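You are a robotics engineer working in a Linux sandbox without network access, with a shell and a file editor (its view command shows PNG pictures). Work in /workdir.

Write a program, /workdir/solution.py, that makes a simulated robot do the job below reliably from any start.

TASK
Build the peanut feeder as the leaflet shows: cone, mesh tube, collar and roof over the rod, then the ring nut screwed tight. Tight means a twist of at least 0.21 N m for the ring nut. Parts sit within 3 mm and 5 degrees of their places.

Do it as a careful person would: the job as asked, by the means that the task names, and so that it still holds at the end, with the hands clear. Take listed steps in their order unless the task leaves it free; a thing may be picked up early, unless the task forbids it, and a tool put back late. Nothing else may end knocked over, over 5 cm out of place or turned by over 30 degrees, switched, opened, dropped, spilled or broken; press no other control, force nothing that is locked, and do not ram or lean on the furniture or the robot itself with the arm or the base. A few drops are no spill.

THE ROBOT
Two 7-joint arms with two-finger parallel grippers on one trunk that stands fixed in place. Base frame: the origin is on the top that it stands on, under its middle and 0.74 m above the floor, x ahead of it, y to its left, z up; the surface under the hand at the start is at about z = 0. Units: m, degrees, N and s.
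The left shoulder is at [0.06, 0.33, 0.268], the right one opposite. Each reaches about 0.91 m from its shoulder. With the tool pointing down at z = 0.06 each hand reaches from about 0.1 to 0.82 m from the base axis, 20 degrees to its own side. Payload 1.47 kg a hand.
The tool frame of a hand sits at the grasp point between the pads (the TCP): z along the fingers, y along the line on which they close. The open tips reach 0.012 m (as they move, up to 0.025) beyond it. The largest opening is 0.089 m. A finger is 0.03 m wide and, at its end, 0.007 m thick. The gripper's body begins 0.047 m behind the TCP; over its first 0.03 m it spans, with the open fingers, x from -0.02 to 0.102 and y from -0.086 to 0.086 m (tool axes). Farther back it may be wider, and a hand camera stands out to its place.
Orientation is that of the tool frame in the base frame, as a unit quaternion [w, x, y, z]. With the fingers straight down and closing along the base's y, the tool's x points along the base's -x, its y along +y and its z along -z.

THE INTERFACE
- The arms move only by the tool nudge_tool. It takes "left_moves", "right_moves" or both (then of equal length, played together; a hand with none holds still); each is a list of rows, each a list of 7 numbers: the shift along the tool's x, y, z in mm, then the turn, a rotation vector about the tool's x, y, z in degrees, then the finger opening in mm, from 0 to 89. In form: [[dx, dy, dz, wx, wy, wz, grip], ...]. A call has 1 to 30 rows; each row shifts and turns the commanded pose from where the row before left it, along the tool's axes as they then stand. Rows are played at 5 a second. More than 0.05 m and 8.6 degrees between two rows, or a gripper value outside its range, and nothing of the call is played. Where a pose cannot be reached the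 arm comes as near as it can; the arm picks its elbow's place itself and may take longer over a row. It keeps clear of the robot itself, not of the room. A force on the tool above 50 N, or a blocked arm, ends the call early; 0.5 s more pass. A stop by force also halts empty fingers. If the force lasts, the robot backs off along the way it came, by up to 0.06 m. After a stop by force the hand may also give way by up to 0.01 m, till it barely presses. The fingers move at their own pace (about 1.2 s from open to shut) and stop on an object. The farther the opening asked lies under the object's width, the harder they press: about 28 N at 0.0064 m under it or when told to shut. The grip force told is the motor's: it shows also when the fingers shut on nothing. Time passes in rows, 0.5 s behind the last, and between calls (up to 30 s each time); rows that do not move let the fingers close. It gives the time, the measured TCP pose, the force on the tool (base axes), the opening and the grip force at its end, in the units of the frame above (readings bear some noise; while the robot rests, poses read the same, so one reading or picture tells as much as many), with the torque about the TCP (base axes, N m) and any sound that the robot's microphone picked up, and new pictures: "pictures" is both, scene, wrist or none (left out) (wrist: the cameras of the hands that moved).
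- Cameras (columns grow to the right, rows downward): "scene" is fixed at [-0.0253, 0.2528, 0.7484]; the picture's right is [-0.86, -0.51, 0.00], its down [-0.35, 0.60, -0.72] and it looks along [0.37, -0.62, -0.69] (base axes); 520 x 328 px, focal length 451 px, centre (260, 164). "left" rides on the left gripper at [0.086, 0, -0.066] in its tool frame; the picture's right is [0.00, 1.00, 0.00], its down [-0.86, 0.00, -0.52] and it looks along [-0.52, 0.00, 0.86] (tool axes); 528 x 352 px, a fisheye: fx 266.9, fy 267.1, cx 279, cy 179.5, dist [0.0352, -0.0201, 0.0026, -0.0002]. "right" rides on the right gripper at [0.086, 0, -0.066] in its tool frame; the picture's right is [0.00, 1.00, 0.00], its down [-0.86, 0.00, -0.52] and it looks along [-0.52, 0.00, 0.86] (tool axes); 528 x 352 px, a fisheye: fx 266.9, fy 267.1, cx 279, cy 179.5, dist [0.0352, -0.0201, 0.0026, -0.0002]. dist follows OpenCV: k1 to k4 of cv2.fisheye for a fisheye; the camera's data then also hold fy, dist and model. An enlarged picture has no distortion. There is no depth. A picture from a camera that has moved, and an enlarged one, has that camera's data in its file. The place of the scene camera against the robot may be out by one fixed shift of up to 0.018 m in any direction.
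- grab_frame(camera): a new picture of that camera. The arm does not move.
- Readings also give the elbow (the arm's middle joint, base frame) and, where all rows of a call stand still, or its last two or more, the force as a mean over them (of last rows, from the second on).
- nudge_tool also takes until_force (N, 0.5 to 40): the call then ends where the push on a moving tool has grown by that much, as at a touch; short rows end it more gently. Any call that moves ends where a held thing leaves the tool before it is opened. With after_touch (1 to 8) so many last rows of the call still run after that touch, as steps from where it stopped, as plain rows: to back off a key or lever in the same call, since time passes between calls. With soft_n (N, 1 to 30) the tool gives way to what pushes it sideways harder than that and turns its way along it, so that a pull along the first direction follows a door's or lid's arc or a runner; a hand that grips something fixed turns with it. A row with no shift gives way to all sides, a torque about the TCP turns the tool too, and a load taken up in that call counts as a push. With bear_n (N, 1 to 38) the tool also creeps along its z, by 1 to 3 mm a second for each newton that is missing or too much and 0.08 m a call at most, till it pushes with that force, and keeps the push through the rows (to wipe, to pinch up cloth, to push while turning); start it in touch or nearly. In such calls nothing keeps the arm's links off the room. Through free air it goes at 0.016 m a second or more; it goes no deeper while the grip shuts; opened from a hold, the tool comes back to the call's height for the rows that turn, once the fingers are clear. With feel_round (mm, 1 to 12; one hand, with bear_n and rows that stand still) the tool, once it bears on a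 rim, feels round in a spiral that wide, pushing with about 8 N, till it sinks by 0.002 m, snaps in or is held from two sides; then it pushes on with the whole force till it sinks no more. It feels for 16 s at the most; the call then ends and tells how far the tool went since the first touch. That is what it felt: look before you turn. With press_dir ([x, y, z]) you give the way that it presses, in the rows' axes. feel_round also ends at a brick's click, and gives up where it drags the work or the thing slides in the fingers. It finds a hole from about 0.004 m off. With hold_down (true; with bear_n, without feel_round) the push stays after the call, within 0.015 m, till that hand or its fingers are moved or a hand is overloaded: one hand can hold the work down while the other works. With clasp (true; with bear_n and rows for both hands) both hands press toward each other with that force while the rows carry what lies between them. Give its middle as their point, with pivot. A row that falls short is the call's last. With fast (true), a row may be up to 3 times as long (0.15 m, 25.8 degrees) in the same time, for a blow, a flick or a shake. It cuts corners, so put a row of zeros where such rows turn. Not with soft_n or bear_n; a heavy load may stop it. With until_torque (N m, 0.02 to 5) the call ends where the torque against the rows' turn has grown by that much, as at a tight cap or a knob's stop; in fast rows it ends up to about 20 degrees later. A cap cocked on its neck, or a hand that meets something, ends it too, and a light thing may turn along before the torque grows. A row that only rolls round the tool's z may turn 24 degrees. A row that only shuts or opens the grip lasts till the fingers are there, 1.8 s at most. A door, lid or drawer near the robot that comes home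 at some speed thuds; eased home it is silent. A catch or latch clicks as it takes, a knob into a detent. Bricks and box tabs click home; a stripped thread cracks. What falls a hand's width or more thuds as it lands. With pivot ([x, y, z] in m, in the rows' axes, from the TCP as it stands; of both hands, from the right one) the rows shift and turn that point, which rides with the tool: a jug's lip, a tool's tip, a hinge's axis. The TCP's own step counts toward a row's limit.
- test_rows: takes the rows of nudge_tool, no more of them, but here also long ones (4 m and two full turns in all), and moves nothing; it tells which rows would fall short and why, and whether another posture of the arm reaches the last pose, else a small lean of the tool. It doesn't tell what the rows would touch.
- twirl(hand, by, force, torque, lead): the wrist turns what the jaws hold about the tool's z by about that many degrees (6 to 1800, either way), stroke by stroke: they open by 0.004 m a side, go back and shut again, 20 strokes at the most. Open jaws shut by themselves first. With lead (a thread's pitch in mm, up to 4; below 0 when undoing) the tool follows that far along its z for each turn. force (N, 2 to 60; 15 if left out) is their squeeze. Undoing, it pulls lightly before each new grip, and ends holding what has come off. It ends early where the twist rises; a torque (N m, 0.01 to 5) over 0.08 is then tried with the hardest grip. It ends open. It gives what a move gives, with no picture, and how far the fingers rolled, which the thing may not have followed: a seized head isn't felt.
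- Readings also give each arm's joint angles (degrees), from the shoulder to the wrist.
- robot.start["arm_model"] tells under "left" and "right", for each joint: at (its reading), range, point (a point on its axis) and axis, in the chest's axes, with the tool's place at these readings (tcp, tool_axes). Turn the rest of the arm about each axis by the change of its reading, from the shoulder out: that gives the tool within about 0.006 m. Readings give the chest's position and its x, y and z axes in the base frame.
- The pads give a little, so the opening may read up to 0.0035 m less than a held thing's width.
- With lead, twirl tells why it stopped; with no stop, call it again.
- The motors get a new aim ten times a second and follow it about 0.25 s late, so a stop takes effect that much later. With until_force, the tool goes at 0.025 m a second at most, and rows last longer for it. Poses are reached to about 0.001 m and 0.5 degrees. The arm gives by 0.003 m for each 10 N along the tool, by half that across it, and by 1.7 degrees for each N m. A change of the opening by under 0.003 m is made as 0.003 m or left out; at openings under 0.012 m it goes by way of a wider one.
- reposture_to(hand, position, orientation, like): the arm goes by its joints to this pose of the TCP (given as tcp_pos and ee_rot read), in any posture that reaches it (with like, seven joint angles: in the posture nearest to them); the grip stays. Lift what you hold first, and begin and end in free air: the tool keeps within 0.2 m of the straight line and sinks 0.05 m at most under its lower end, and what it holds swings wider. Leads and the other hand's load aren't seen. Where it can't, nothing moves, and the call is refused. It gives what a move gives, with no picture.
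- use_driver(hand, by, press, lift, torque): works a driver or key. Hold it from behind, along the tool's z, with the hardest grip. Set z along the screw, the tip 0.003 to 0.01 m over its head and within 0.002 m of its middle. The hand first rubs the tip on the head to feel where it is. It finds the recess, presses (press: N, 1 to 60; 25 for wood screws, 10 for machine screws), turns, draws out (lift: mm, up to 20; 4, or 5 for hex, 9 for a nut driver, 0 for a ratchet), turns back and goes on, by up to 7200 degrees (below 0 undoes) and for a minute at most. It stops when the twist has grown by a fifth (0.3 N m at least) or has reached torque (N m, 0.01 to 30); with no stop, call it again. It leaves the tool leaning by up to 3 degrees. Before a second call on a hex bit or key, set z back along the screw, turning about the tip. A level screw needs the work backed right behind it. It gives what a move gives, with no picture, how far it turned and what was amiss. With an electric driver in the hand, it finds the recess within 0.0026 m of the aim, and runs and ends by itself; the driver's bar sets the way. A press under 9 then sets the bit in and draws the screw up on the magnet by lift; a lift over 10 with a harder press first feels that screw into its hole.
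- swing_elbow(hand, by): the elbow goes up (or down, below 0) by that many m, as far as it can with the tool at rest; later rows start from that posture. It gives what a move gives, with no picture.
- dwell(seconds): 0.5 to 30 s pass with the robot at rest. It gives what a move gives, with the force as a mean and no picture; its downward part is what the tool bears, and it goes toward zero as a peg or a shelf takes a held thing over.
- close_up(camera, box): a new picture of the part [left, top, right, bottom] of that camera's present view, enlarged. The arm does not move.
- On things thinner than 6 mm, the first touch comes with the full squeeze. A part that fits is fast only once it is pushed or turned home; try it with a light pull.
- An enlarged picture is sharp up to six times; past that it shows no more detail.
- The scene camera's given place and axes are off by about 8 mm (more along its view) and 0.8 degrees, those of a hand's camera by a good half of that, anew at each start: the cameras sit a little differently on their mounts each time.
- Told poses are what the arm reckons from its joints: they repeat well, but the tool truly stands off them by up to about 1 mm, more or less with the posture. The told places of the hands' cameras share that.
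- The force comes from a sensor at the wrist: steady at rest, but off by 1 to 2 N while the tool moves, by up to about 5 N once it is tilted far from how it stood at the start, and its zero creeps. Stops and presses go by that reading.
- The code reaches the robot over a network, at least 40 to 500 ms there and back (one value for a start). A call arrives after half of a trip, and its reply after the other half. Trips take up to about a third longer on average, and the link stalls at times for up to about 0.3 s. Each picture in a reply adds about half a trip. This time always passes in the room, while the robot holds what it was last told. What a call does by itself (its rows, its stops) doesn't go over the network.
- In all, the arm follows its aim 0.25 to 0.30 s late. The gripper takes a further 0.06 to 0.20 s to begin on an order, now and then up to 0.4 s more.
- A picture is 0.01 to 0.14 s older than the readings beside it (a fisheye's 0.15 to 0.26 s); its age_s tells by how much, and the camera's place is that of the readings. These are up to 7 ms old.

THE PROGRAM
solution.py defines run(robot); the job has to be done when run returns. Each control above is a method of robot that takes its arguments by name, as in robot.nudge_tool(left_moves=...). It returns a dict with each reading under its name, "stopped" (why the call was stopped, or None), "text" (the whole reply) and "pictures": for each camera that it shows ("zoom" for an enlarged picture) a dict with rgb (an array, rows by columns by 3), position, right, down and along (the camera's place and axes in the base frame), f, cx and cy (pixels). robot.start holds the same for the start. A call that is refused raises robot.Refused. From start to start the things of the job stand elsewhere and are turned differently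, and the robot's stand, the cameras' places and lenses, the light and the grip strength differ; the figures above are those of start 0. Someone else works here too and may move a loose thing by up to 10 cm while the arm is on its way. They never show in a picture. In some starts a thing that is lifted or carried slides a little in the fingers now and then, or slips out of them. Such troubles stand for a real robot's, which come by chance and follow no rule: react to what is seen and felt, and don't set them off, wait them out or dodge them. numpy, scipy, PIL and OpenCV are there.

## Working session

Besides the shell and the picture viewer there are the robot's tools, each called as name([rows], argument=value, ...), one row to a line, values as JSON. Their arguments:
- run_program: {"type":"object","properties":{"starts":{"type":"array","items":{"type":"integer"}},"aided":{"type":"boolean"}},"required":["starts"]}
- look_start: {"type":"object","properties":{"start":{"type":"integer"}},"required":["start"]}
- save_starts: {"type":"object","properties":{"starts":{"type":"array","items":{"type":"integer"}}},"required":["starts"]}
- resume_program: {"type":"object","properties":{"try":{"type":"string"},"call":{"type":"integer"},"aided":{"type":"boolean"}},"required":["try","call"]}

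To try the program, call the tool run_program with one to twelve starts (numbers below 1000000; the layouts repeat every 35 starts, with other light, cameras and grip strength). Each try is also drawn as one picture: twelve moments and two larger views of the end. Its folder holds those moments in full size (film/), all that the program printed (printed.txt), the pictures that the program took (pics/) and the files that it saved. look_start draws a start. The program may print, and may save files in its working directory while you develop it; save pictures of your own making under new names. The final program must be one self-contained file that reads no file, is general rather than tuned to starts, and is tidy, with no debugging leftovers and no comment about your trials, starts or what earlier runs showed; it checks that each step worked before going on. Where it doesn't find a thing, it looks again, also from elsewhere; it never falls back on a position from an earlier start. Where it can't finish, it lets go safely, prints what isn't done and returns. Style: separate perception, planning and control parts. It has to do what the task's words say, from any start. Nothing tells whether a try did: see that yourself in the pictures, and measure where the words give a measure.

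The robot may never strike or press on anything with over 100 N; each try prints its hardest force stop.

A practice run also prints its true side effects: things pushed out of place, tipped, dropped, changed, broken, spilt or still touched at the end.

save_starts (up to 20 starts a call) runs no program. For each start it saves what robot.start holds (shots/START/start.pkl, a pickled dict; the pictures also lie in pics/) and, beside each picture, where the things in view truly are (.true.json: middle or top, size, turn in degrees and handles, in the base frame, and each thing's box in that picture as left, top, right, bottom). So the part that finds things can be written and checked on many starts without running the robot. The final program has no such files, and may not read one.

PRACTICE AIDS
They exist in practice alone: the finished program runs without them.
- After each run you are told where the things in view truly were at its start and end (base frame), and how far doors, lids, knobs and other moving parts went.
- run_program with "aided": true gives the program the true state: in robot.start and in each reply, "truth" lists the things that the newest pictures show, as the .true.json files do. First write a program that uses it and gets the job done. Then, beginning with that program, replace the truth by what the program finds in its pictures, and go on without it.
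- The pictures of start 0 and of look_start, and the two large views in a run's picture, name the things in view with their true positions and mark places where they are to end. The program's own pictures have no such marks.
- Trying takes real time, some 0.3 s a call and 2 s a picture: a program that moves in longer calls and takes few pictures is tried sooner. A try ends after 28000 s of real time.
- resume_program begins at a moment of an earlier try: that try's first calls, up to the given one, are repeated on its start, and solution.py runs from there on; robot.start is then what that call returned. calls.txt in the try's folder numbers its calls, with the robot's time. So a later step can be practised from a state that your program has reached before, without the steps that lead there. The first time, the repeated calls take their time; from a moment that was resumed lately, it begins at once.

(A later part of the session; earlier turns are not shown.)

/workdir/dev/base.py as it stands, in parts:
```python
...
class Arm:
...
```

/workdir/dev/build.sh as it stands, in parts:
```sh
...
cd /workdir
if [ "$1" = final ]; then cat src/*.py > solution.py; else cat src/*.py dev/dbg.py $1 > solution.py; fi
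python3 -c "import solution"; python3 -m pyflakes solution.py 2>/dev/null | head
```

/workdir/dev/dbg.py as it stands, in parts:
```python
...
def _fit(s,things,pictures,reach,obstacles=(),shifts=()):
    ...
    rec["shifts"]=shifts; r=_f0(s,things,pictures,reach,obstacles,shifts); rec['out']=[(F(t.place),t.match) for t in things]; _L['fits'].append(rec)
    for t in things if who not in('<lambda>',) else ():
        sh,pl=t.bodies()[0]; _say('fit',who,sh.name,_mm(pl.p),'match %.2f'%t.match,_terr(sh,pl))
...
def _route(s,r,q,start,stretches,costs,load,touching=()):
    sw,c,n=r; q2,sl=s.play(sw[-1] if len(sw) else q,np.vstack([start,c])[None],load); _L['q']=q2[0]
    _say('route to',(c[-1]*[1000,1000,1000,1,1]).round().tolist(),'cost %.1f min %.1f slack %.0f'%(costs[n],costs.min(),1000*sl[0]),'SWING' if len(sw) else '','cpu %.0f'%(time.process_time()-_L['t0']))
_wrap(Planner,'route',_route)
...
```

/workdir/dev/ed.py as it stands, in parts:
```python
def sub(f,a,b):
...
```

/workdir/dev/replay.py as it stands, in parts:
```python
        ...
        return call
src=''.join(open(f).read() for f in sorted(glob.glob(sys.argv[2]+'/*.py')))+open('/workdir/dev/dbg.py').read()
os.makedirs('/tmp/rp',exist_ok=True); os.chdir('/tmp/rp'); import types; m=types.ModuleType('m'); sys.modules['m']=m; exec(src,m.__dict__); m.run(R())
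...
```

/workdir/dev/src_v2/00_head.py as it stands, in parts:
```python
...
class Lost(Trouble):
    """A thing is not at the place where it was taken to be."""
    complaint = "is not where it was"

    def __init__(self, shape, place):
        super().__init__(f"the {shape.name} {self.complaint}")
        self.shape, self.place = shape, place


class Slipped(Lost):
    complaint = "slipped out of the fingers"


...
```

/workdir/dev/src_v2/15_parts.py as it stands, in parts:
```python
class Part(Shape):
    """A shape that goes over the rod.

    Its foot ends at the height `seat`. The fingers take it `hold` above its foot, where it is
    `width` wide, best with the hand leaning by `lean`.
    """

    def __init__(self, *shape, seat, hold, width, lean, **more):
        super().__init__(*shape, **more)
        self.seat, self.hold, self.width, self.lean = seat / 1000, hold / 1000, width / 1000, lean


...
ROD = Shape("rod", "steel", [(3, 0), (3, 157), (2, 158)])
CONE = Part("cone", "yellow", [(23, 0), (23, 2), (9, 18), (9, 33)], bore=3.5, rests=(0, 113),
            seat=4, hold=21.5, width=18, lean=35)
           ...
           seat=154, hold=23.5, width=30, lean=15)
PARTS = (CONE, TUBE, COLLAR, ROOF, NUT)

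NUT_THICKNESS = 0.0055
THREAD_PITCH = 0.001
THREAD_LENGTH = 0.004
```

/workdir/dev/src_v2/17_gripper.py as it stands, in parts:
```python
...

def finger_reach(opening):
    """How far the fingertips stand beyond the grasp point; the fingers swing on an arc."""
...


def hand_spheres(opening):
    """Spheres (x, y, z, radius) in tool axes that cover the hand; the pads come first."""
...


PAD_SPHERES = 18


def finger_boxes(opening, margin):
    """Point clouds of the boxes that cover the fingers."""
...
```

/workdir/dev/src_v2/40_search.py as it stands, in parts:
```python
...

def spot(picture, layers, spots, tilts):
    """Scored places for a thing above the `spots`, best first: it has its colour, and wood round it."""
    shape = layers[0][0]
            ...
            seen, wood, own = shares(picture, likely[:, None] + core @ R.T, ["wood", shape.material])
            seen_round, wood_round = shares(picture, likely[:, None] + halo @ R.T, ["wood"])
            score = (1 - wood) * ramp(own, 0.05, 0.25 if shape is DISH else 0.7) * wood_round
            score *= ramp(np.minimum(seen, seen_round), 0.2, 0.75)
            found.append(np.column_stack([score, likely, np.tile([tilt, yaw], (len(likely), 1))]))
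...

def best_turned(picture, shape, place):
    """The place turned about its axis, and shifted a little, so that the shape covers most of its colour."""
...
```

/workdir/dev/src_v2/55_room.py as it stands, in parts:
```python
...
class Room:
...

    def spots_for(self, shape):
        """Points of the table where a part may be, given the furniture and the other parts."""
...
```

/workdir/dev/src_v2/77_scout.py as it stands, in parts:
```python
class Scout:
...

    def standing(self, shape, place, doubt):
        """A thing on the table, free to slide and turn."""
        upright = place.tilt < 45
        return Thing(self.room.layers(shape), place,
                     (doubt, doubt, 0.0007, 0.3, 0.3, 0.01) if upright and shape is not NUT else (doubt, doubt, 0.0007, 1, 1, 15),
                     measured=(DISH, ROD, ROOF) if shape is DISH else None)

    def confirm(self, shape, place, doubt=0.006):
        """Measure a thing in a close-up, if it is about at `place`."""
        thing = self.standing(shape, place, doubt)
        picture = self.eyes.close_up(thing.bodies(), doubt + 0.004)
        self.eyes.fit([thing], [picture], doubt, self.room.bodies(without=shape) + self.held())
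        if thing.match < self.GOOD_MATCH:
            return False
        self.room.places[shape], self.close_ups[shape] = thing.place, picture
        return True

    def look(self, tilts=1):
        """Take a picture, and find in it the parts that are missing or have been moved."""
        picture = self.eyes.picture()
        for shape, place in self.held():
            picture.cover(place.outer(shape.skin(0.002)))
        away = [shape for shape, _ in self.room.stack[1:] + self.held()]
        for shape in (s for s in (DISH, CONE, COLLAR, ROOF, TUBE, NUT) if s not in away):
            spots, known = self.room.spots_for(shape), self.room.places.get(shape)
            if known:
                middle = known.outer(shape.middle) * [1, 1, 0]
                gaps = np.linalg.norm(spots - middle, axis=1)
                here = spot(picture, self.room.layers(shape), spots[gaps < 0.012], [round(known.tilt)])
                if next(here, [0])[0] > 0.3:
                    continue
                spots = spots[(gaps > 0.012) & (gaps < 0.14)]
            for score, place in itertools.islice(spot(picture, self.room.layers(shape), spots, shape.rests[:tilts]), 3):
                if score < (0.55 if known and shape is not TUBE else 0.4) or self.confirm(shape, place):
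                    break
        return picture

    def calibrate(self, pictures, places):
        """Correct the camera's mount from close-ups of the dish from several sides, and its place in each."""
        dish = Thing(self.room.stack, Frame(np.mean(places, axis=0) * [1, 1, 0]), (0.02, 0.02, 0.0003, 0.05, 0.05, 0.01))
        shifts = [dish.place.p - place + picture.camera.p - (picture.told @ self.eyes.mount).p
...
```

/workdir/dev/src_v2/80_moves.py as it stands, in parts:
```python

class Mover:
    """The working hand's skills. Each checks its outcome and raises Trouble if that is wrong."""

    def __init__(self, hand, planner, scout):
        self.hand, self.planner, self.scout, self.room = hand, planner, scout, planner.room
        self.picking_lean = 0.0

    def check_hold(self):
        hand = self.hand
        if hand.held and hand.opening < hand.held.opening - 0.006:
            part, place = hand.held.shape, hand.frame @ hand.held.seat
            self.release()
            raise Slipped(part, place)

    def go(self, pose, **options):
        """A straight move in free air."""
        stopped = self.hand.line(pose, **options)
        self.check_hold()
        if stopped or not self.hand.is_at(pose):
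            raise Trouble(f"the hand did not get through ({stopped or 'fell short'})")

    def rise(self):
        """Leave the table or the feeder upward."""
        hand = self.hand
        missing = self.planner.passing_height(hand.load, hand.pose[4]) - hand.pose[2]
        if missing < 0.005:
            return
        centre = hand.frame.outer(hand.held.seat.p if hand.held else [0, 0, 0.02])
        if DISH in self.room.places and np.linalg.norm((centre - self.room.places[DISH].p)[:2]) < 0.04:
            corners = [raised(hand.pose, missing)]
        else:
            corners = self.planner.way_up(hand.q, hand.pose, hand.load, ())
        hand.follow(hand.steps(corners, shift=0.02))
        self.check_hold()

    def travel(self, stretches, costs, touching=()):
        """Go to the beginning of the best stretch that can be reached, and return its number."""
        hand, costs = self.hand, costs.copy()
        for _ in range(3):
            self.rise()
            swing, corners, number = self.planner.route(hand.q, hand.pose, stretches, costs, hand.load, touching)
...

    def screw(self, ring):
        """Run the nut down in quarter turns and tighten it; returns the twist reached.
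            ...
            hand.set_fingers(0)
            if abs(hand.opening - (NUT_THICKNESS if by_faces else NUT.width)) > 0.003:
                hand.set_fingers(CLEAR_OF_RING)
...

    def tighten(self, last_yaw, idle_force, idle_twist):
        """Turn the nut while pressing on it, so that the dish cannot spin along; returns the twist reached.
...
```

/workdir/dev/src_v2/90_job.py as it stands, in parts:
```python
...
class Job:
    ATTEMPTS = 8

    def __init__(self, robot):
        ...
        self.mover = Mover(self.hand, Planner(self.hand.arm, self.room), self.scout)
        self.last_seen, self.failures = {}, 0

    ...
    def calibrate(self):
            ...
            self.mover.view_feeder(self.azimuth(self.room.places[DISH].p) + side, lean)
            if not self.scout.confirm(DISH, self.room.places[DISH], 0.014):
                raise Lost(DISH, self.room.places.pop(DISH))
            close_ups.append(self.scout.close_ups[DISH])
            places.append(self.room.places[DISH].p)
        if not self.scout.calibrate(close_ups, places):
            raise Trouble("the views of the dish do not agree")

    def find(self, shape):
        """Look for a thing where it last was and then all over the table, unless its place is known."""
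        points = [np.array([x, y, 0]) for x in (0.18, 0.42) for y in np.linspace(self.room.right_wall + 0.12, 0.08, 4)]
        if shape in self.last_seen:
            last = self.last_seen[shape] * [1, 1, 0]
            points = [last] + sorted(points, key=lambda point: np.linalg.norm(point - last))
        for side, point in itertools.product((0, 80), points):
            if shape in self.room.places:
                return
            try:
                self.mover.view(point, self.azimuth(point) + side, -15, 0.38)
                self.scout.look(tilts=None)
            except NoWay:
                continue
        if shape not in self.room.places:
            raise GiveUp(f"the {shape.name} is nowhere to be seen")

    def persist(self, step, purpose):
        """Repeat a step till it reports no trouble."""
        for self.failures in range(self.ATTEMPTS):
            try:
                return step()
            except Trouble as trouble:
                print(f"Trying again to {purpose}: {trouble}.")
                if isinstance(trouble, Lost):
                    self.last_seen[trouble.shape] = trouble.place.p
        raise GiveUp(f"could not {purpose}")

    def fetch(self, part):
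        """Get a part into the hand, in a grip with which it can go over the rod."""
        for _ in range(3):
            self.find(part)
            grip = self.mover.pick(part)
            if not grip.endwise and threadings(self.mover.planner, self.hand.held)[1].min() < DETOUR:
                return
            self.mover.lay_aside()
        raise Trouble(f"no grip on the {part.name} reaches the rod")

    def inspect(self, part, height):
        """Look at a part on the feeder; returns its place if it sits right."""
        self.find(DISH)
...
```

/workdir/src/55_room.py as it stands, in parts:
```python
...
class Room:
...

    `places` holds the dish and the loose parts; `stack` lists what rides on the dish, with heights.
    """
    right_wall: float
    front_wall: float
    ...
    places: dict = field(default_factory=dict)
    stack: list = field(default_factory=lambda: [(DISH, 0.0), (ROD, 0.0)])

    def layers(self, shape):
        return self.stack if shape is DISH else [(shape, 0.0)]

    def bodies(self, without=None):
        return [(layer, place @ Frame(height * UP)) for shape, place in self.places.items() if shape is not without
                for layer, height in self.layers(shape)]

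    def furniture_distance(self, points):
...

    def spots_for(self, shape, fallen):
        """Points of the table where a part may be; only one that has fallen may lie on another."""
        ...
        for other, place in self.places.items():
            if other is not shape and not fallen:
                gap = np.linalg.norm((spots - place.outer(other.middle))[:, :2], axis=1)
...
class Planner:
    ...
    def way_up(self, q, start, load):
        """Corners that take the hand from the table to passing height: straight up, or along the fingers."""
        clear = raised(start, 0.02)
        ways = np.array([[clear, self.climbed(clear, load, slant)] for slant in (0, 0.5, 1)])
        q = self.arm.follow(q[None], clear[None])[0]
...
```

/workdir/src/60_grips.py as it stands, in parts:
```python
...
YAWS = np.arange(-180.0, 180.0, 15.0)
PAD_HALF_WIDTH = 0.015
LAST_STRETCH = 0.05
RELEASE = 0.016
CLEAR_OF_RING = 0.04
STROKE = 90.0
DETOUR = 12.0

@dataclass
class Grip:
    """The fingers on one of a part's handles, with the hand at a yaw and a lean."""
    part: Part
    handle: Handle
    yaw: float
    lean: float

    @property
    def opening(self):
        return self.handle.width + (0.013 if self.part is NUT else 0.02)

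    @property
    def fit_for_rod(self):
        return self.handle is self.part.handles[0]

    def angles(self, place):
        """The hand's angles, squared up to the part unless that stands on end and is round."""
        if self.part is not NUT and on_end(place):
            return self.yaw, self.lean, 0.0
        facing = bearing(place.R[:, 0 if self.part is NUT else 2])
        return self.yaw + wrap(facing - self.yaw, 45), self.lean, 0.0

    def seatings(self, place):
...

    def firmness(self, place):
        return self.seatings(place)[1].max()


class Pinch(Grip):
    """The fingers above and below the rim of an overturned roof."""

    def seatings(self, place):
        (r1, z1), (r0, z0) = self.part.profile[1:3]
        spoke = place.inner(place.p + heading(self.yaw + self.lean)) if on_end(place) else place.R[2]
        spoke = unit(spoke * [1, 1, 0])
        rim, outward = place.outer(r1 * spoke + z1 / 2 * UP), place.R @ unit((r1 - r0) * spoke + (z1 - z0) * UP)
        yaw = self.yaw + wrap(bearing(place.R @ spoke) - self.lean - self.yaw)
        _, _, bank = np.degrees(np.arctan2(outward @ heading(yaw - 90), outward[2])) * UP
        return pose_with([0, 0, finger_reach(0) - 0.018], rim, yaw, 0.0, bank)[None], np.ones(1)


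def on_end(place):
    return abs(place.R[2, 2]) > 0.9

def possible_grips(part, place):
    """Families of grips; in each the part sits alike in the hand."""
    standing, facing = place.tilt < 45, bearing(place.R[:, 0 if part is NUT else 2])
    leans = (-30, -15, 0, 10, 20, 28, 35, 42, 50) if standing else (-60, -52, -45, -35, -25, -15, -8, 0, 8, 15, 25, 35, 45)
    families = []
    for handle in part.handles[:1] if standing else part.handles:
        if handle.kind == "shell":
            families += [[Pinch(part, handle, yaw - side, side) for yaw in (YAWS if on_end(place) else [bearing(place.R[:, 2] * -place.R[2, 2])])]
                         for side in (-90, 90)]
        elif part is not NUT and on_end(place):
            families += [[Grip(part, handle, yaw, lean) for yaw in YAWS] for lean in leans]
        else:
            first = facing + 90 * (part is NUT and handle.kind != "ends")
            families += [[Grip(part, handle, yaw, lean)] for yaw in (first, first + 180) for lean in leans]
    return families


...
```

```bash
cd /workdir/dev; cat > /tmp/e.py <<'EOF'
from ed import sub
sub('15_parts.py','''class Part(Shape):
    """A shape that goes over the rod.

    Its foot ends at the height `seat`. The fingers take it `hold` above its foot, where it is
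    `width` wide, best with the hand leaning by `lean`.
    """

    def __init__(self, *shape, seat, hold, width, lean, **more):
        super().__init__(*shape, **more)
        self.seat, self.hold, self.width, self.lean = seat / 1000, hold / 1000, width / 1000, lean
''','''@dataclass
class Handle:
    """Where the fingers can take a part: between two heights on its axis, where it is `width` wide.

    They close "across" the axis, on its two "ends", or on both faces of a thin "shell".
    """
    span: np.ndarray
    width: float
    kind: str = "across"


class Part(Shape):
    """A shape that goes over the rod, till its foot is at the height `seat`.

    It goes there held by the first of its `handles`, best with the hand leaning by `lean`.
    """

    def __init__(self, *shape, seat, handles, lean, **more):
        super().__init__(*shape, **more)
        self.seat, self.lean = seat / 1000, lean
        self.handles = [Handle(np.array([low, high]) / 1000, width / 1000, *kind) for low, high, width, *kind in handles]
        self.hold = self.handles[0].span.mean()
''')
s=open('/workdir/src/15_parts.py').read()
a=s.index('CONE = Part('); b=s.index('PARTS = (')
s=s[:a]+'''CONE = Part("cone", "yellow", [(23, 0), (23, 2), (9, 18), (9, 33)], bore=3.5, rests=(0, 113, 180),
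            seat=4, handles=[(21, 33, 18), (0, 2, 46)], lean=35)
TUBE = Mesh("mesh tube", "steel", [(27.4, 0), (27.4, 110)], bore=25.4, rests=(0, 90),
            seat=4, handles=[(94, 110, 56)], lean=20)
COLLAR = Part("collar", "black", [(23, 0), (25, 8), (29, 8), (29, 12), (9, 12), (9, 24)], bore=3.5,
              rests=(0, 90, 147, 180), seat=106, handles=[(14, 24, 18), (8, 12, 58)], lean=10)
ROOF = Part("roof", "green", [(56, 0), (56, 1.8), (12, 20), (12, 36)], bore=3.5, rests=(0, 142, 180),
            seat=114, handles=[(22, 36, 24), (0, 2, 2.5, "shell")], lean=5)
NUT = Part("ring nut", "brass", [(9, 0), (9, 12)], [((0, 0, 23.5), (0, 1, 0), 12.25, 2.75)], rests=(104, 0),
           seat=154, handles=[(23, 24, 30), (18, 20, 38.5, "ends")], lean=15)
'''+s[b:]
s=s.replace('NUT_THICKNESS = 0.0055\n','RING_THICKNESS, RING_WIDTH = 0.0055, 0.03\n')
open('/workdir/src/15_parts.py','w').write(s)

s=open('/workdir/src/60_grips.py').read()
a=s.index('class Pinch(Grip):'); b=s.index('def on_end(')
s=s[:a]+'''class Pinch(Grip):
    """The fingers on both faces of an overturned roof, at the highest point of its rim."""

    def seatings(self, place):
        (r1, z1), (r0, z0) = self.part.profile[1:3]
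        spoke = unit((place.R.T @ heading(self.yaw + 90) if on_end(place) else place.R[2]) * [1, 1, 0])
        rim, outward = place.outer(r1 * spoke + z1 / 2 * UP), place.R @ ((r1 - r0) * spoke + (z1 - z0) * UP)
        yaw = self.yaw + wrap(bearing(outward) + 90 - self.yaw, 90)
        bank = np.clip(np.degrees(np.arctan2(outward @ heading(yaw - 90), outward[2])), -45, 45)
        return pose_with([0, 0, finger_reach(0) - 0.016], rim, yaw, 0.0, bank)[None], np.array([0.5])


'''+s[b:]
a=s.index('def possible_grips('); b=s.index('def descents(')
s=s[:a]+'''def possible_grips(part, place):
    """Families of grips; in each the part sits alike in the hand."""
    standing, facing = place.tilt < 45, bearing(place.R[:, 0 if part is NUT else 2])
    leans = (-30, -15, 0, 10, 20, 28, 35, 42, 50) if standing else (-60, -52, -45, -35, -25, -15, -8, 0, 8, 15, 25, 35, 45)
    families = []
    for handle in part.handles[:1] if standing else part.handles:
        kind, own_leans = (Pinch, [0]) if handle.kind == "shell" else (Grip, leans)
        if part is not NUT and on_end(place):
            families += [[kind(part, handle, yaw, lean) for yaw in YAWS] for lean in own_leans]
        else:
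            first = facing + 90 * (handle.kind == "shell" or part is NUT and handle.kind == "across")
            families += [[kind(part, handle, yaw, lean)] for yaw in (first, first + 180) for lean in own_leans]
    return families


'''+s[b:]
open('/workdir/src/60_grips.py','w').write(s)
EOF
PYTHONPATH=. python3 /tmp/e.py; cat z10.py | head -30; cat base.py | head -40
```

```text
exec(open('/workdir/dev/sv.py').read())
def true_place(shape,t):
    c=np.array(t['centre'])
    if shape is NUT:
        R=turn([0,0,t['yaw']])@turn([t['tilt'],0,0]); return Frame(c-R[:,2]*.02,R)
    return Frame(c-UP*(.079 if shape is DISH else shape.height/2))
ST10=pickle.load(open('/workdir/runs/007_start10/log.pkl','rb'))[0][2]
M10=Frame(np.array([-.0028,-.0008,.0067]),turn([.31,-.92,.74]))
def zooms(runs=('007','008','009','010','011','012','013')):
    rb=Rb(); rb.start=ST10; h=Hand(rb,'right',ArmModel(ST10,'right')); eyes=Eyes(rb,h); eyes.mount=M10; eyes.certainty=eyes.certainty*100
    out={}
    for run in runs:
        for i,(n,kw,r) in enumerate(pickle.load(open(f'/workdir/runs/{run}_start10/log.pkl','rb'))):
            if 'right_tcp_pos' in r: h.note(r)
            if n=='close_up' and kw['camera']=='right':
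                T={NAMES[t['name']]:t for t in r.get('truth',[]) if t['name'] in NAMES}
                out[run[1:]+'.%d'%i]=(eyes.develop(r['pictures']['zoom']),T,h.frame,h.opening)
    return eyes,out
def draw(pic,bodies,g=.7,col=(0,0,255),im=None):
    if im is None: im=gam(pic.rgb,g); im[pic.free<.5]=im[pic.free<.5]*.7
    for s,f in bodies:
        pts,_,_=visible_outline(pic,s,f,[b for b in bodies if b[1] is not f])
        for u in pic.project(pts): cv2.circle(im,tuple(np.round(u*8).astype(int)),9,col,-1,cv2.LINE_AA,3)
    return im
if __name__=='__main__':
    eyes,Z=zooms(); ims=[]
    for k,(p,T,F,w) in Z.items():
        print(k,p.rgb.shape[:2],round(w*1000),[s.name for s in T]); ims.append(gam(p.rgb,.8))
    mont(ims,'dev/a.png',7,.38,list(Z))
import numpy as np, cv2, pickle, json, time
from scipy.spatial.transform import Rotation as Rot

def quat_mat(q):
    return Rot.from_quat([q[1], q[2], q[3], q[0]]).as_matrix()
def mat_quat(R):
    q = Rot.from_matrix(R).as_quat(); return [float(q[3]), float(q[0]), float(q[1]), float(q[2])]
def tool_rot(yaw, lean):
    y, l = np.radians([yaw, lean])
    c, s = np.cos(l), np.sin(l)
    return Rot.from_rotvec([0, 0, y]).as_matrix() @ np.array([[c, 0, -s], [0, -1, 0], [-s, 0, -c]])

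class View:
    def __init__(s, pic):
        s.rgb = pic['rgb']; s.pos = np.array(pic['position'], float)
        s.R = Rot.from_matrix(np.array([pic['right'], pic['down'], pic['along']], float).T).as_matrix()
        s.f = np.array([pic['f'], pic.get('fy', pic['f'])]); s.c = np.array([pic['cx'], pic['cy']])
        s.k = np.array(pic['dist']) if pic.get('model') == 'fisheye' else None
    def project(s, P):
        q = (np.asarray(P, float) - s.pos) @ s.R
        if s.k is None:
            return q[..., :2] / q[..., 2:] * s.f + s.c
        r = np.hypot(q[..., 0], q[..., 1]) + 1e-12
        t = np.arctan2(r, q[..., 2]); t2 = t * t
        d = t * (1 + t2 * (s.k[0] + t2 * (s.k[1] + t2 * (s.k[2] + t2 * s.k[3]))))
        return q[..., :2] * (d / r)[..., None] * s.f + s.c
    def rays(s, uv):
        m = (np.asarray(uv, float) - s.c) / s.f
        if s.k is None:
            q = np.concatenate([m, np.ones(m.shape[:-1] + (1,))], -1); q /= np.linalg.norm(q, axis=-1, keepdims=True)
        else:
            d = np.hypot(m[..., 0], m[..., 1]) + 1e-12; t = d.copy()
            for _ in range(8):
                t2 = t * t; t = d / (1 + t2 * (s.k[0] + t2 * (s.k[1] + t2 * (s.k[2] + t2 * s.k[3]))))
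            q = np.concatenate([m * (np.sin(t) / d)[..., None], np.cos(t)[..., None]], -1)
        return q @ s.R.T
    def on_plane(s, uv, z=0):
        d = s.rays(uv); return s.pos + d * ((z - s.pos[2]) / d[..., 2:])

class Arm:
```

```bash
cd /workdir/dev; cat > /tmp/e.py <<'EOF'
from ed import sub
sub('00_head.py','''    """A thing is not at the place where it was taken to be."""
    complaint = "is not where it was"

    def __init__(self, shape, place):
        super().__init__(f"the {shape.name} {self.complaint}")
        self.shape, self.place = shape, place


class Slipped(Lost):
    complaint = "slipped out of the fingers"
''','''    """A thing is not at the place where it was taken to be."""


class Slipped(Lost):
    """The held part has left the fingers."""
''')
sub('55_room.py','''    `places` holds the dish and the loose parts; `stack` lists what rides on the dish, with heights.
    """''','''    `places` holds the dish and the loose parts; `stack` lists what rides on the dish, with heights.
    The parts in `upset` may have fallen, so they may lie anywhere and in any way.
    """''')
sub('55_room.py','''    stack: list = field(default_factory=lambda: [(DISH, 0.0), (ROD, 0.0)])
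''','''    stack: list = field(default_factory=lambda: [(DISH, 0.0), (ROD, 0.0)])
    last_seen: dict = field(default_factory=dict)
    upset: set = field(default_factory=set)

    def lose(self, shape, place=None):
        """Forget a thing's place, but keep it (or the given one) as the first at which to search."""
        self.last_seen[shape] = (place or self.places[shape]).outer(shape.middle) * [1, 1, 0]
        self.places.pop(shape, None)
''')
sub('55_room.py','def spots_for(self, shape, fallen):','def spots_for(self, shape):')
sub('55_room.py','if other is not shape and not fallen:','if other is not shape and shape not in self.upset:')
sub('55_room.py','''        clear = raised(start, 0.02)
''','''        clear = raised(start, 0.02) if load.shape else drawn_back(start, 0.03)
''')
sub('60_grips.py','''(shape is NUT) * np.abs(astray) / 30)''','''(not on_end(rest)) * np.abs(astray) / 30)''')
sub('17_gripper.py','''def hand_spheres(opening):''','''def fingertips(opening):
    """The corners of the fingers' ends."""
    return np.array(list(itertools.product((-PAD_HALF_WIDTH, PAD_HALF_WIDTH), (-opening / 2, opening / 2), [finger_reach(opening)])))


def hand_spheres(opening):''')
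sub('17_gripper.py','''

PAD_SPHERES = 18
''','')
sub('17_gripper.py','''def finger_reach(opening):''','''PAD_HALF_WIDTH = 0.015
PAD_SPHERES = 18


def finger_reach(opening):''')
sub('60_grips.py','PAD_HALF_WIDTH = 0.015\n','')

s=open('/workdir/src/80_moves.py').read()
a=s.index('class Mover:'); b=s.index('    def screw(self, ring):')
s=s[:a]+'''class Mover:
    """The working hand's skills. Each checks its outcome and raises Trouble if that is wrong."""

    def __init__(self, hand, planner, scout):
        self.hand, self.planner, self.scout, self.room = hand, planner, scout, planner.room
        self.grip = None

    def check_hold(self):
        hand = self.hand
        if hand.held and hand.opening < max(hand.held.opening - 0.006, hand.held.opening / 2):
            raise Slipped(f"the {self.release().name} slipped out of the fingers")

    def go(self, pose, **options):
        """A straight move in free air."""
        stopped = self.hand.line(pose, **options)
        self.check_hold()
        if stopped or not self.hand.is_at(pose):
            raise Trouble(f"the hand did not get through ({stopped or 'fell short'})")

    def at_rod(self, point):
        return DISH in self.room.places and np.linalg.norm((point - self.room.places[DISH].p)[:2]) < 0.03

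    def rise(self):
        """Leave the table or the feeder upward."""
        hand = self.hand
        missing = self.planner.passing_height(hand.load, hand.pose) - hand.pose[2]
        if missing < 0.005:
            return
        if self.at_rod(hand.frame.outer(hand.held.seat.p if hand.held else [0, 0, 0.02])):
            corners = [raised(hand.pose, missing)]
        else:
            corners = self.planner.way_up(hand.q, hand.pose, hand.load)
        hand.follow(hand.steps(corners, shift=0.02))
        self.check_hold()

    def travel(self, stretches, costs, touching=()):
        """Go to the beginning of the best stretch that can be reached, and return its number."""
        hand, costs = self.hand, costs.copy()
        for _ in range(3):
            self.rise()
            swing, corners, number = self.planner.route(hand.q, hand.pose, stretches, costs, hand.load, touching)
            stopped = hand.swing_through(swing) or hand.follow(hand.steps(corners))
            self.check_hold()
            if not stopped and hand.is_at(corners[-1]):
                return number
            costs[number] += DETOUR
        raise Trouble("the arm does not get where it should")

    def view(self, point, yaw, lean, distance, above_axis=20):
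        """Put the camera where it sees a point, as nearly in the wished way as there is room for."""
        self.travel(*viewpoints(self.planner, self.scout.eyes.in_hand, self.hand.load, point, yaw, lean, distance, above_axis))

    def view_feeder(self, yaw, lean):
        self.view(self.room.places[DISH].outer(self.room.stack[-1][1] / 2 * UP), yaw, lean, 0.33)

    def hover_over(self, part):
        """Go above a part, making sure that nothing has been moved meanwhile, and return the grip to use."""
        for _ in range(3):
            grips, stretches, costs = grip_choices(self.planner, part)
            self.rise()
            self.hand.asked_opening = grips[np.argmin(costs)].opening
            number = self.travel(stretches, costs, [part])
            before = dict(self.room.places)
            self.scout.look()
            if all(place is before.get(shape) for shape, place in self.room.places.items()):
                break
        return grips[number]

    def pick(self, part):
        """Take a part and lift it."""
        hand, grip = self.hand, self.hover_over(part)
        hand.asked_opening = grip.opening
        self.go(drawn_back(grip.pose(self.room.places[part]), LAST_STRETCH), until_force=10)
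        place = self.scout.check(part)
        pose, width = grip.pose(place), grip.handle.width
        self.go(drawn_back(pose, 0.03))
        self.room.upset.add(part)
        try:
            self.reach_in(pose, width)
        finally:
            self.room.lose(part)
        hand.set_fingers(0)
        if abs(hand.opening - width + 0.0005) > min(0.003, 0.6 * width):
            hand.set_fingers(grip.opening)
            raise Lost(f"the fingers missed the {part.name}")
        hand.held, self.grip = Load(hand.opening, part, grip.squared(hand.frame.inverse() @ place)), grip
        self.rise()

    def reach_in(self, pose, width):
        """Bring the open fingers to a grip's pose; where that is close to the table, feel for the table first."""
        hand = self.hand
        if tool_frame(pose).outer(fingertips(width))[:, 2].min() < 0.002:
            self.go(raised(pose, 0.004), shift=0.005, until_force=8)
            if hand.line(raised(pose, -0.006), shift=0.001, until_force=3):
                pose = raised(pose, hand.frame.outer(fingertips(hand.opening))[:, 2].min() - 0.0004)
        else:
            self.go(pose, shift=0.005, until_force=8)
        hand.line(pose)

    def lower(self, pose, careful, force):
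        """Go straight down, slowly within the `careful` stretch at the end; returns whether it met something."""
        hand, stopped = self.hand, None
        if hand.pose[2] > pose[2] + careful + 0.002:
            stopped = hand.line(raised(pose, careful), shift=0.005, until_force=force)
        stopped = stopped or hand.line(pose, shift=0.0015, until_force=force)
        self.check_hold()
        return bool(stopped)

    def release(self):
        """Open the fingers; returns the part that they held."""
        hand, load = self.hand, self.hand.held
        hand.set_fingers(min(hand.opening + RELEASE, 0.089))
        hand.held = None
        self.room.lose(load.shape, hand.frame @ load.seat)
        return load.shape

    def lay_aside(self):
        """Set the held part down in a clearing, as nearly as it usually rests as the hand can turn it."""
        stretches, costs = layings(self.planner, self.hand.held, self.grip, self.hand.frame.p)
        self.lower(raised(stretches[self.travel(stretches, costs), 1], -0.008), 0.02, 3)
        self.release()
        self.rise()

    def reaches_rod(self):
        return self.grip.fit_for_rod and threadings(self.planner, self.hand.held)[1].min() < DETOUR

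    def thread(self):
        """Bring the held part down over the rod, and let go of it on its seat."""
        hand, part = self.hand, self.hand.held.shape
        stretches, costs = threadings(self.planner, hand.held)
        self.view_feeder(*(stretches[np.argmin(costs), 0, 3:5] if part is not NUT else (hand.pose[3], 0)))
        self.scout.look()
        self.scout.check(DISH)
        self.travel(*threadings(self.planner, hand.held), [DISH])

        self.go(self.over_rod(ROD.height + 0.03))
        for aside in (0, 0.0015, -0.0015):
            upright = hand.held.upright
            self.scout.measure_over_rod()
            if np.abs(hand.held.upright - upright).max() > 10:
                raise Trouble(f"the {part.name} has swung round in the fingers")
            gap = self.lower_to_seat(aside)
            if abs(gap) < (0.002 if part is NUT else 0.003):
                self.release()
                return
            self.go(raised(hand.pose, 0.02))
        raise Trouble(f"the {part.name} stops {1000 * gap:+.1f} mm from its seat")

    def over_rod(self, height, aside=0.0):
        """The pose that holds the part upright with its foot at this height, on the rod's axis or a little aside."""
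        hand, top = self.hand, self.room.places[DISH].outer(ROD.height * UP)
        foot = top + (height - ROD.height) * UP + aside * heading(hand.pose[3])
        return pose_with(hand.held.seat.p, foot, hand.pose[3], *hand.held.upright)

    def lower_to_seat(self, aside):
        """Line the held part up with the rod and lower it till it rests; returns how far above its seat that is."""
        hand, part = self.hand, self.hand.held.shape
        start = self.over_rod(min(hand.frame.outer(hand.held.seat.p)[2], ROD.height + 0.006), aside)
        self.go(start)
        hand.line(start)
        force, end = 4 if part is NUT else 7, self.over_rod(part.seat - 0.005, aside)
        tip = self.over_rod(ROD.height - 0.012, aside)
        met = end[2] < tip[2] < start[2] and part is not TUBE and self.lower(tip, 0.02, force)
        if not met:
            self.lower(end, 0.024 if part is TUBE else 0.013, force)
        return hand.pose[2] - self.over_rod(part.seat)[2]

'''+s[b:]
s=s.replace('(NUT_THICKNESS if by_faces else NUT.width)','(RING_THICKNESS if by_faces else RING_WIDTH)')
open('/workdir/src/80_moves.py','w').write(s)

sub('60_grips.py','''    def firmness(self, place):
        return self.seatings(place)[1].max()
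''','''    def firmness(self, place):
        return self.seatings(place)[1].max()

    def squared(self, seat):
        """The part's place in tool axes once the pads have pushed its handle into line."""
        if self.handle.kind != "across":
            return seat
        axis, held_at = unit(seat.R[:, 2] * [1, 0, 1]), self.handle.span.mean() * UP
        R = turn(np.degrees(np.cross(seat.R[:, 2], axis))) @ seat.R
        return Frame(seat.outer(held_at) * [1, 0, 1] - R @ held_at, R)
''')

s=open('/workdir/src/77_scout.py').read()
a=s.index('    def standing('); b=s.index('    def calibrate(')
s=s[:a]+'''    def standing(self, shape, place, doubt):
        """A thing on the table, free to slide and turn, and to tip if it may have fallen."""
        if shape in self.room.upset:
            return Thing([(shape, -shape.height / 2)], place @ Frame(shape.middle), (doubt, doubt, 0.001, 4, 4, 12))
        turns = (1, 1, 15) if shape is NUT else (0.3, 0.3, 0.01)
        return Thing(self.room.layers(shape), place, (doubt, doubt, 0.0007, *turns),
                     measured=(DISH, ROD, ROOF) if shape is DISH else None)

    def confirm(self, shape, place, doubt=0.006, anyhow=False):
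        """Measure a thing in a close-up, if it is about at `place`, turned as there or `anyhow`."""
        picture = self.eyes.close_up(self.standing(shape, place, doubt).bodies(), doubt + (0.016 if anyhow else 0.004))
        places = tumbled(picture, shape, place.outer(shape.middle)) if anyhow else [place]
        others = self.room.bodies(without=shape) + self.held()
        thing = max((self.standing(shape, place, doubt) for place in places),
                    key=lambda guess: self.eyes.fit([guess], [picture], doubt, others).score)
        if thing.match < self.GOOD_MATCH:
            return False
        self.room.places[shape], self.close_ups[shape] = thing.bodies()[0][1], picture
        return True

    def check(self, shape, doubt=0.006):
        """Measure a thing whose place is known again, and return that."""
        if not self.confirm(shape, self.room.places[shape], doubt):
            self.room.lose(shape)
            raise Lost(f"the {shape.name} is not where it was")
        return self.room.places[shape]

    def look(self):
        """Take a picture, and find in it the parts that are missing or have been moved."""
        picture = self.eyes.picture()
        for shape, place in self.held():
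            picture.cover(place.outer(shape.skin(0.002)))
        away = [shape for shape, _ in self.room.stack[1:] + self.held()]
        for shape in (s for s in (DISH, CONE, COLLAR, ROOF, TUBE, NUT) if s not in away):
            layers, spots = self.room.layers(shape), self.room.spots_for(shape)
            known, upset = self.room.places.get(shape), shape in self.room.upset
            if known:
                if known.outer(shape.middle)[2] > shape.reach + 0.005:
                    continue
                gaps = np.linalg.norm(spots - known.outer(shape.middle) * [1, 1, 0], axis=1)
                if next(spot(picture, layers, spots[gaps < 0.012], [round(known.tilt)], upset), [0])[0] > 0.3:
                    continue
                spots = spots[(gaps > 0.012) & (gaps < 0.14)]
            for score, place in itertools.islice(spot(picture, layers, spots, shape.rests[:None if upset else 1], upset), 3):
                if score < (0.55 if known and shape is not TUBE else 0.4) or self.confirm(shape, place, anyhow=upset):
                    break
        return picture

'''+s[b:]
open('/workdir/src/77_scout.py','w').write(s)

sub('40_search.py','''def spot(picture, layers, spots, tilts):
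    """Scored places for a thing above the `spots`, best first: it has its colour, and wood round it."""''','''def spot(picture, layers, spots, tilts, crowded):
    """Scored places for a thing above the `spots`, best first.

    It has its colour, and wood round it; where it may be `crowded`, other colours round it count too.
    """''')
sub('40_search.py','''            seen_round, wood_round = shares(picture, likely[:, None] + halo @ R.T, ["wood"])
            score = (1 - wood) * ramp(own, 0.05, 0.25 if shape is DISH else 0.7) * wood_round
''','''            seen_round, wood_round, own_round = shares(picture, likely[:, None] + halo @ R.T, ["wood", shape.material])
            apart = np.maximum(wood_round, crowded * (0.7 - own_round))
            score = (1 - wood) * ramp(own, 0.05, 0.25 if shape is DISH else 0.7) * apart
''')
sub('40_search.py','''def best_turned(''','''def silhouette(picture, shape, place, scale):
    """A mask of the body in the picture, shrunk by `scale`."""
    mask = np.zeros(np.round(scale * picture.lens.size[::-1]).astype(int), np.float32)

    def pixels(points):
        return np.round(8 * scale * np.clip(picture.project(place.outer(points)), -1e4, 1e4)).astype(np.int32)

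    rims = [pixels(circle(r, UP, 24) + z * UP) for r, z in shape.profile]
    for a, b in zip(rims, rims[1:]):
        cv2.fillConvexPoly(mask, cv2.convexHull(np.vstack([a, b])), 1.0, shift=3)
    for middle, axis, radius, wire in shape.rings:
        thickness = max(round(2 * wire * scale / picture.pixel_size(place.p)), 1)
        cv2.polylines(mask, [pixels(circle(radius, axis, 24) + middle)], True, 1.0, thickness, shift=3)
    return mask


def tumbled(picture, shape, middle):
    """Some places, unlike each other, in which a part lying near `middle` would cover most of its colour."""
    eye, scale, reach = picture.camera.p, min(picture.pixel_size(middle) / 0.0007, 1.0), 30
    own = cv2.morphologyEx(picture.material(shape.material), cv2.MORPH_CLOSE, np.ones((int(3 / scale),) * 2))
    evidence = cv2.resize((own - 0.4) * picture.free, np.round(scale * picture.lens.size).astype(int), interpolation=cv2.INTER_AREA)
    evidence, found = np.pad(evidence, reach), []
    for tilt in {*shape.rests, *range(0, 91 if shape is TUBE else 181, 15)}:
        for yaw in range(0, 360, 15) if tilt % 180 or shape is NUT else [0]:
            place = shape.lying(tilt, yaw)
            seen_at = eye + (middle - eye) * (place.outer(shape.middle)[2] - eye[2]) / (middle - eye)[2]
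            place = place.shifted(seen_at * [1, 1, 0])
            _, cover, _, best = cv2.minMaxLoc(cv2.matchTemplate(evidence, silhouette(picture, shape, place, scale), cv2.TM_CCORR))
            slopes = scale * (picture.project(seen_at + 0.001 * np.eye(3)[:2]) - picture.project(seen_at)) / 0.001
            shift = np.linalg.solve(slopes.T, np.subtract(best, reach))
            found.append((cover * (1.05 if tilt in shape.rests else 1), place.shifted([*shift, 0])))
    places = []
    for _, place in sorted(found, key=lambda entry: -entry[0]):
        if all(angle_between(place.R[:, 2], other.R[:, 2]) > 20 for other in places):
            places.append(place)
    return places[:8]


def best_turned(''')

sub('90_job.py','''        self.last_seen, self.failures = {}, 0''','''        self.failures = 0''')
sub('90_job.py','ATTEMPTS = 8','ATTEMPTS = 12')
sub('90_job.py','''            if not self.scout.confirm(DISH, self.room.places[DISH], 0.014):
                raise Lost(DISH, self.room.places.pop(DISH))
            close_ups.append(self.scout.close_ups[DISH])
            places.append(self.room.places[DISH].p)
''','''            places.append(self.scout.check(DISH, 0.014).p)
            close_ups.append(self.scout.close_ups[DISH])
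''')
s=open('/workdir/src/90_job.py').read()
a=s.index('    def find('); b=s.index('    def tighten(')
s=s[:a]+'''    def find(self, shape):
        """Look for a thing where it last was and then all over the table, unless its place is known."""
        points = [np.array([x, y, 0]) for x in (0.18, 0.42) for y in np.linspace(self.room.right_wall + 0.12, 0.08, 4)]
        if shape in self.room.last_seen:
            last = self.room.last_seen[shape]
            points = [last] + sorted(points, key=lambda point: np.linalg.norm(point - last))
        for side in (0, 80, -80):
            for point in points:
                if shape in self.room.places:
                    return
                try:
                    self.mover.view(point, self.azimuth(point) + side, -15, 0.38)
                    self.scout.look()
                except NoWay:
                    continue
            if shape is not DISH:
                self.room.upset.add(shape)
        if shape not in self.room.places:
            raise GiveUp(f"the {shape.name} is nowhere to be seen")

    def persist(self, step, purpose):
        """Repeat a step till it reports no trouble."""
        for self.failures in range(self.ATTEMPTS):
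            try:
                return step()
            except Trouble as trouble:
                print(f"Trying again to {purpose}: {trouble}.")
        raise GiveUp(f"could not {purpose}")

    def fetch(self, part):
        """Get a part into the hand, in a grip with which it can go over the rod."""
        for _ in range(3):
            self.find(part)
            self.mover.pick(part)
            if self.mover.reaches_rod():
                return
            self.mover.lay_aside()
        raise Trouble(f"no grip on the {part.name} reaches the rod")

    def inspect(self, part, height):
        """Look at a part on the feeder; returns its place if it sits right."""
        self.find(DISH)
        self.mover.view_feeder(self.hand.pose[3], 10 if part is NUT else -5)
        place = self.scout.measure_on_feeder(part, height)
        if place is None:
            raise Lost(f"the {part.name} does not show on the feeder")
        x, y, z = self.room.places[DISH].inner(place.outer(part.middle)) - part.middle
        if np.hypot(x, y) > 0.005 or not -0.006 < z - height < 0.004 or place.tilt > 5:
            self.room.places[part] = place
            raise Trouble(f"the {part.name} sits askew")
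        return place

    def add(self, part):
        """Put a part on the feeder and see that it sits right."""
        self.find(DISH)
        if self.hand.held and self.failures % 2 == 0:
            self.mover.lay_aside()
        if not self.hand.held:
            self.fetch(part)
        try:
            self.mover.thread()
        except Slipped:
            if not self.mover.at_rod(self.room.last_seen[part]):
                raise
        self.room.stack.append((part, part.seat))
        try:
            self.inspect(part, part.seat)
        except Trouble:
            self.room.stack.pop()
            raise

'''+s[b:]
open('/workdir/src/90_job.py','w').write(s)
sub('dev/dbg.py'.replace('dev/','/workdir/dev/'),'[1000,1000,1000,1,1]','[1000,1000,1000,1,1,1]')
sub('/workdir/dev/dbg.py',"if who not in('<lambda>',) else ():","if who not in('<lambda>',) or sys._getframe(2).f_code.co_name=='confirm' else ():")
EOF
PYTHONPATH=. python3 /tmp/e.py; cd ..; bash dev/build.sh; cat dev/sv.py; cat dev/vf.py; cat dev/bench.py
```

```text
exec(open('/workdir/dev/lib.py').read())
NAMES={'feeder dish':DISH,'feeder cone':CONE,'mesh tube':TUBE,'tube collar':COLLAR,'feeder roof':ROOF,'ring nut':NUT}
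class Rb: pass
def load(path):
    log=pickle.load(open(path+'/log.pkl','rb')); rb=Rb(); rb.start=log[0][2]
    h=Hand(rb,'right',ArmModel(rb.start,'right')); eyes=Eyes(rb,h); pics=[]; T={}
    for n,kw,r in log:
        if 'right_tcp_pos' in r: h.note(r)
        if n=='grab_frame': pics.append(eyes.develop(r['pictures']['right']))
        for t in r.get('truth',[]): T.setdefault(NAMES.get(t['name'],t['name']),t)
    return eyes,pics,T
RUNS=sorted(glob.glob('/workdir/runs/016_*'))
# vf.py RUN:idx,idx ... : contact sheet of refitted fits
import sys; from bench import *
J=[]
for a in sys.argv[1:]:
    g,ids=a.split(':'); run=runs(g)[-1]; L,F=load(run); ids=[int(x) for x in ids.split(',')]
    J+=[(os.path.basename(run).replace('start',''),L,r) for r in {r['idx']:r for r in F if r['idx'] in ids}.values()]
size=400 if len(J)>6 else 520 if len(J)>4 else 700 if len(J)>1 else 900
sheet([tile(r,*refit(L,r)[:3],size,n) for n,L,r in J])
# bench.py RUNGLOB [filter] : rerun logged fits with the current source
import sys,pickle,glob,os,types,time,numpy as np,cv2
src=''.join(open(f).read() for f in sorted(glob.glob('/workdir/src/*.py')))
S=types.ModuleType('S'); sys.modules['S']=S; exec(src,S.__dict__)
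SH={s.name:s for s in (S.DISH,S.ROD,*S.PARTS)}
TN={'dish':'feeder dish','cone':'feeder cone','mesh tube':'mesh tube','collar':'tube collar','roof':'feeder roof','ring nut':'ring nut'}
def load(run): return pickle.load(open(run+'/log.pkl','rb')),pickle.load(open(run+'/fits.pkl','rb'))
def setup(L,r):
    F=lambda f:S.Frame(*f); mount=F(r['mount']); pics=[]
    for i,free in r['pics']:
        d=L[i][2]['pictures']; p=S.Picture(d.get('zoom') or d['right'],mount,r['wood']); p.free=np.unpackbits(free)[:p.free.size].reshape(p.free.shape).astype(np.float32); pics.append(p)
    things=[S.Thing([(SH[n],h) for n,h in l],F(pl),db,ax,me and tuple(SH[n] for n in me)) for l,pl,db,ax,me in r['things']]
    return things,pics,mount,[(SH[n],F(f)) for n,f in r['obs']]
def truth(L,r):
    i=r['pics'][-1][0]
    T={}
    for k in range(i+1):
        for t in L[k][2].get('truth') or []: T[t['name']]=t
    return T
def err(T,t):
    sh,pl=t.bodies()[0]; tr=T.get(TN[sh.name])
    if not tr: return np.full(3,np.nan),np.nan
    return 1000*(pl.outer((0.079 if sh is S.DISH else .0195 if sh is S.NUT else sh.height/2)*S.UP)-tr['centre']),pl.tilt-tr['tilt']
def refit(L,r,hook=None):
    things,pics,mount,obs=setup(L,r); reach=r['reach']
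    if hook: reach=hook(r,things,pics) or reach
    fit=S.Fit(things,pics,mount,r['cert'],obs).run(reach,r.get('shifts',())); return things,pics,obs,fit
def tile(r,things,pics,obs,size,label='',crop=False):
    p=pics[-1]; im=p.rgb.copy(); im=(255*(im/255.)**.75).astype(np.uint8); im[p.free<.5]=im[p.free<.5]*0.6+np.array([0,0,60]); k=size/max(im.shape[:2])
    im=cv2.resize(im,None,fx=k,fy=k,interpolation=cv2.INTER_AREA if k<1 else cv2.INTER_CUBIC); t=np.zeros((size,size,3),np.uint8); t[:im.shape[0],:im.shape[1]]=im[:size,:size]
    A=[b for th in things for b in th.bodies()]+list(obs)
    for th in things:
        for sh,f in th.bodies():
            if th.measured and sh not in th.measured: continue
            pts,_,outer,_=S.visible_outline(p,sh,f,[],[b for b in A if b[0] is not sh])
            for (u,v),o in zip(p.project(pts),outer): cv2.circle(t,(int((u+.5)*k),int((v+.5)*k)),1 if size>380 else 0,(255,0,0) if o else (0,80,255),-1)
    s='%s %d %s %s'%(label,r['idx'],r['who'][:12],' '.join('%s %.2f'%(th.layers[0][0].name[:6],th.match) for th in things))
    for c,w in (((0,0,0),3),((255,255,255),1)): cv2.putText(t,s,(3,14),0,.42,c,w)
    return t
def sheet(T,c=None):
    c=c or (4 if len(T)>6 else 3 if len(T)>4 else min(2,len(T)))
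    while len(T)%c: T.append(T[0]*0)
    if os.path.exists('/workdir/dev/a.png'): os.remove('/workdir/dev/a.png')
    cv2.imwrite('/workdir/dev/a.png',np.vstack([np.hstack(T[i:i+c]) for i in range(0,len(T),c)])[...,::-1])
def runs(g): return [r for x in g.split('+') for r in sorted(glob.glob('/workdir/runs/'+x+('' if x[-1].isdigit() and 'start' in x else '*')))]
if __name__=='__main__':
    for run in runs(sys.argv[1]):
        L,F=load(run)
        for r in F:
            name=r['things'][0][0][0][0]
            if len(sys.argv)>2 and not eval(sys.argv[2],dict(r,name=name)): continue
            t0=time.time(); things,pics,obs,fit=refit(L,r); T=truth(L,r)
            print(r['idx'],r['who'][:12],*['%s m %.2f(%.2f) e %s t %.1f |'%(t.layers[0][0].name,t.match,o[1],err(T,t)[0].round(1).tolist(),err(T,t)[1]) for t,o in zip(things,r['out'])],'%.1fs'%(time.time()-t0))
```

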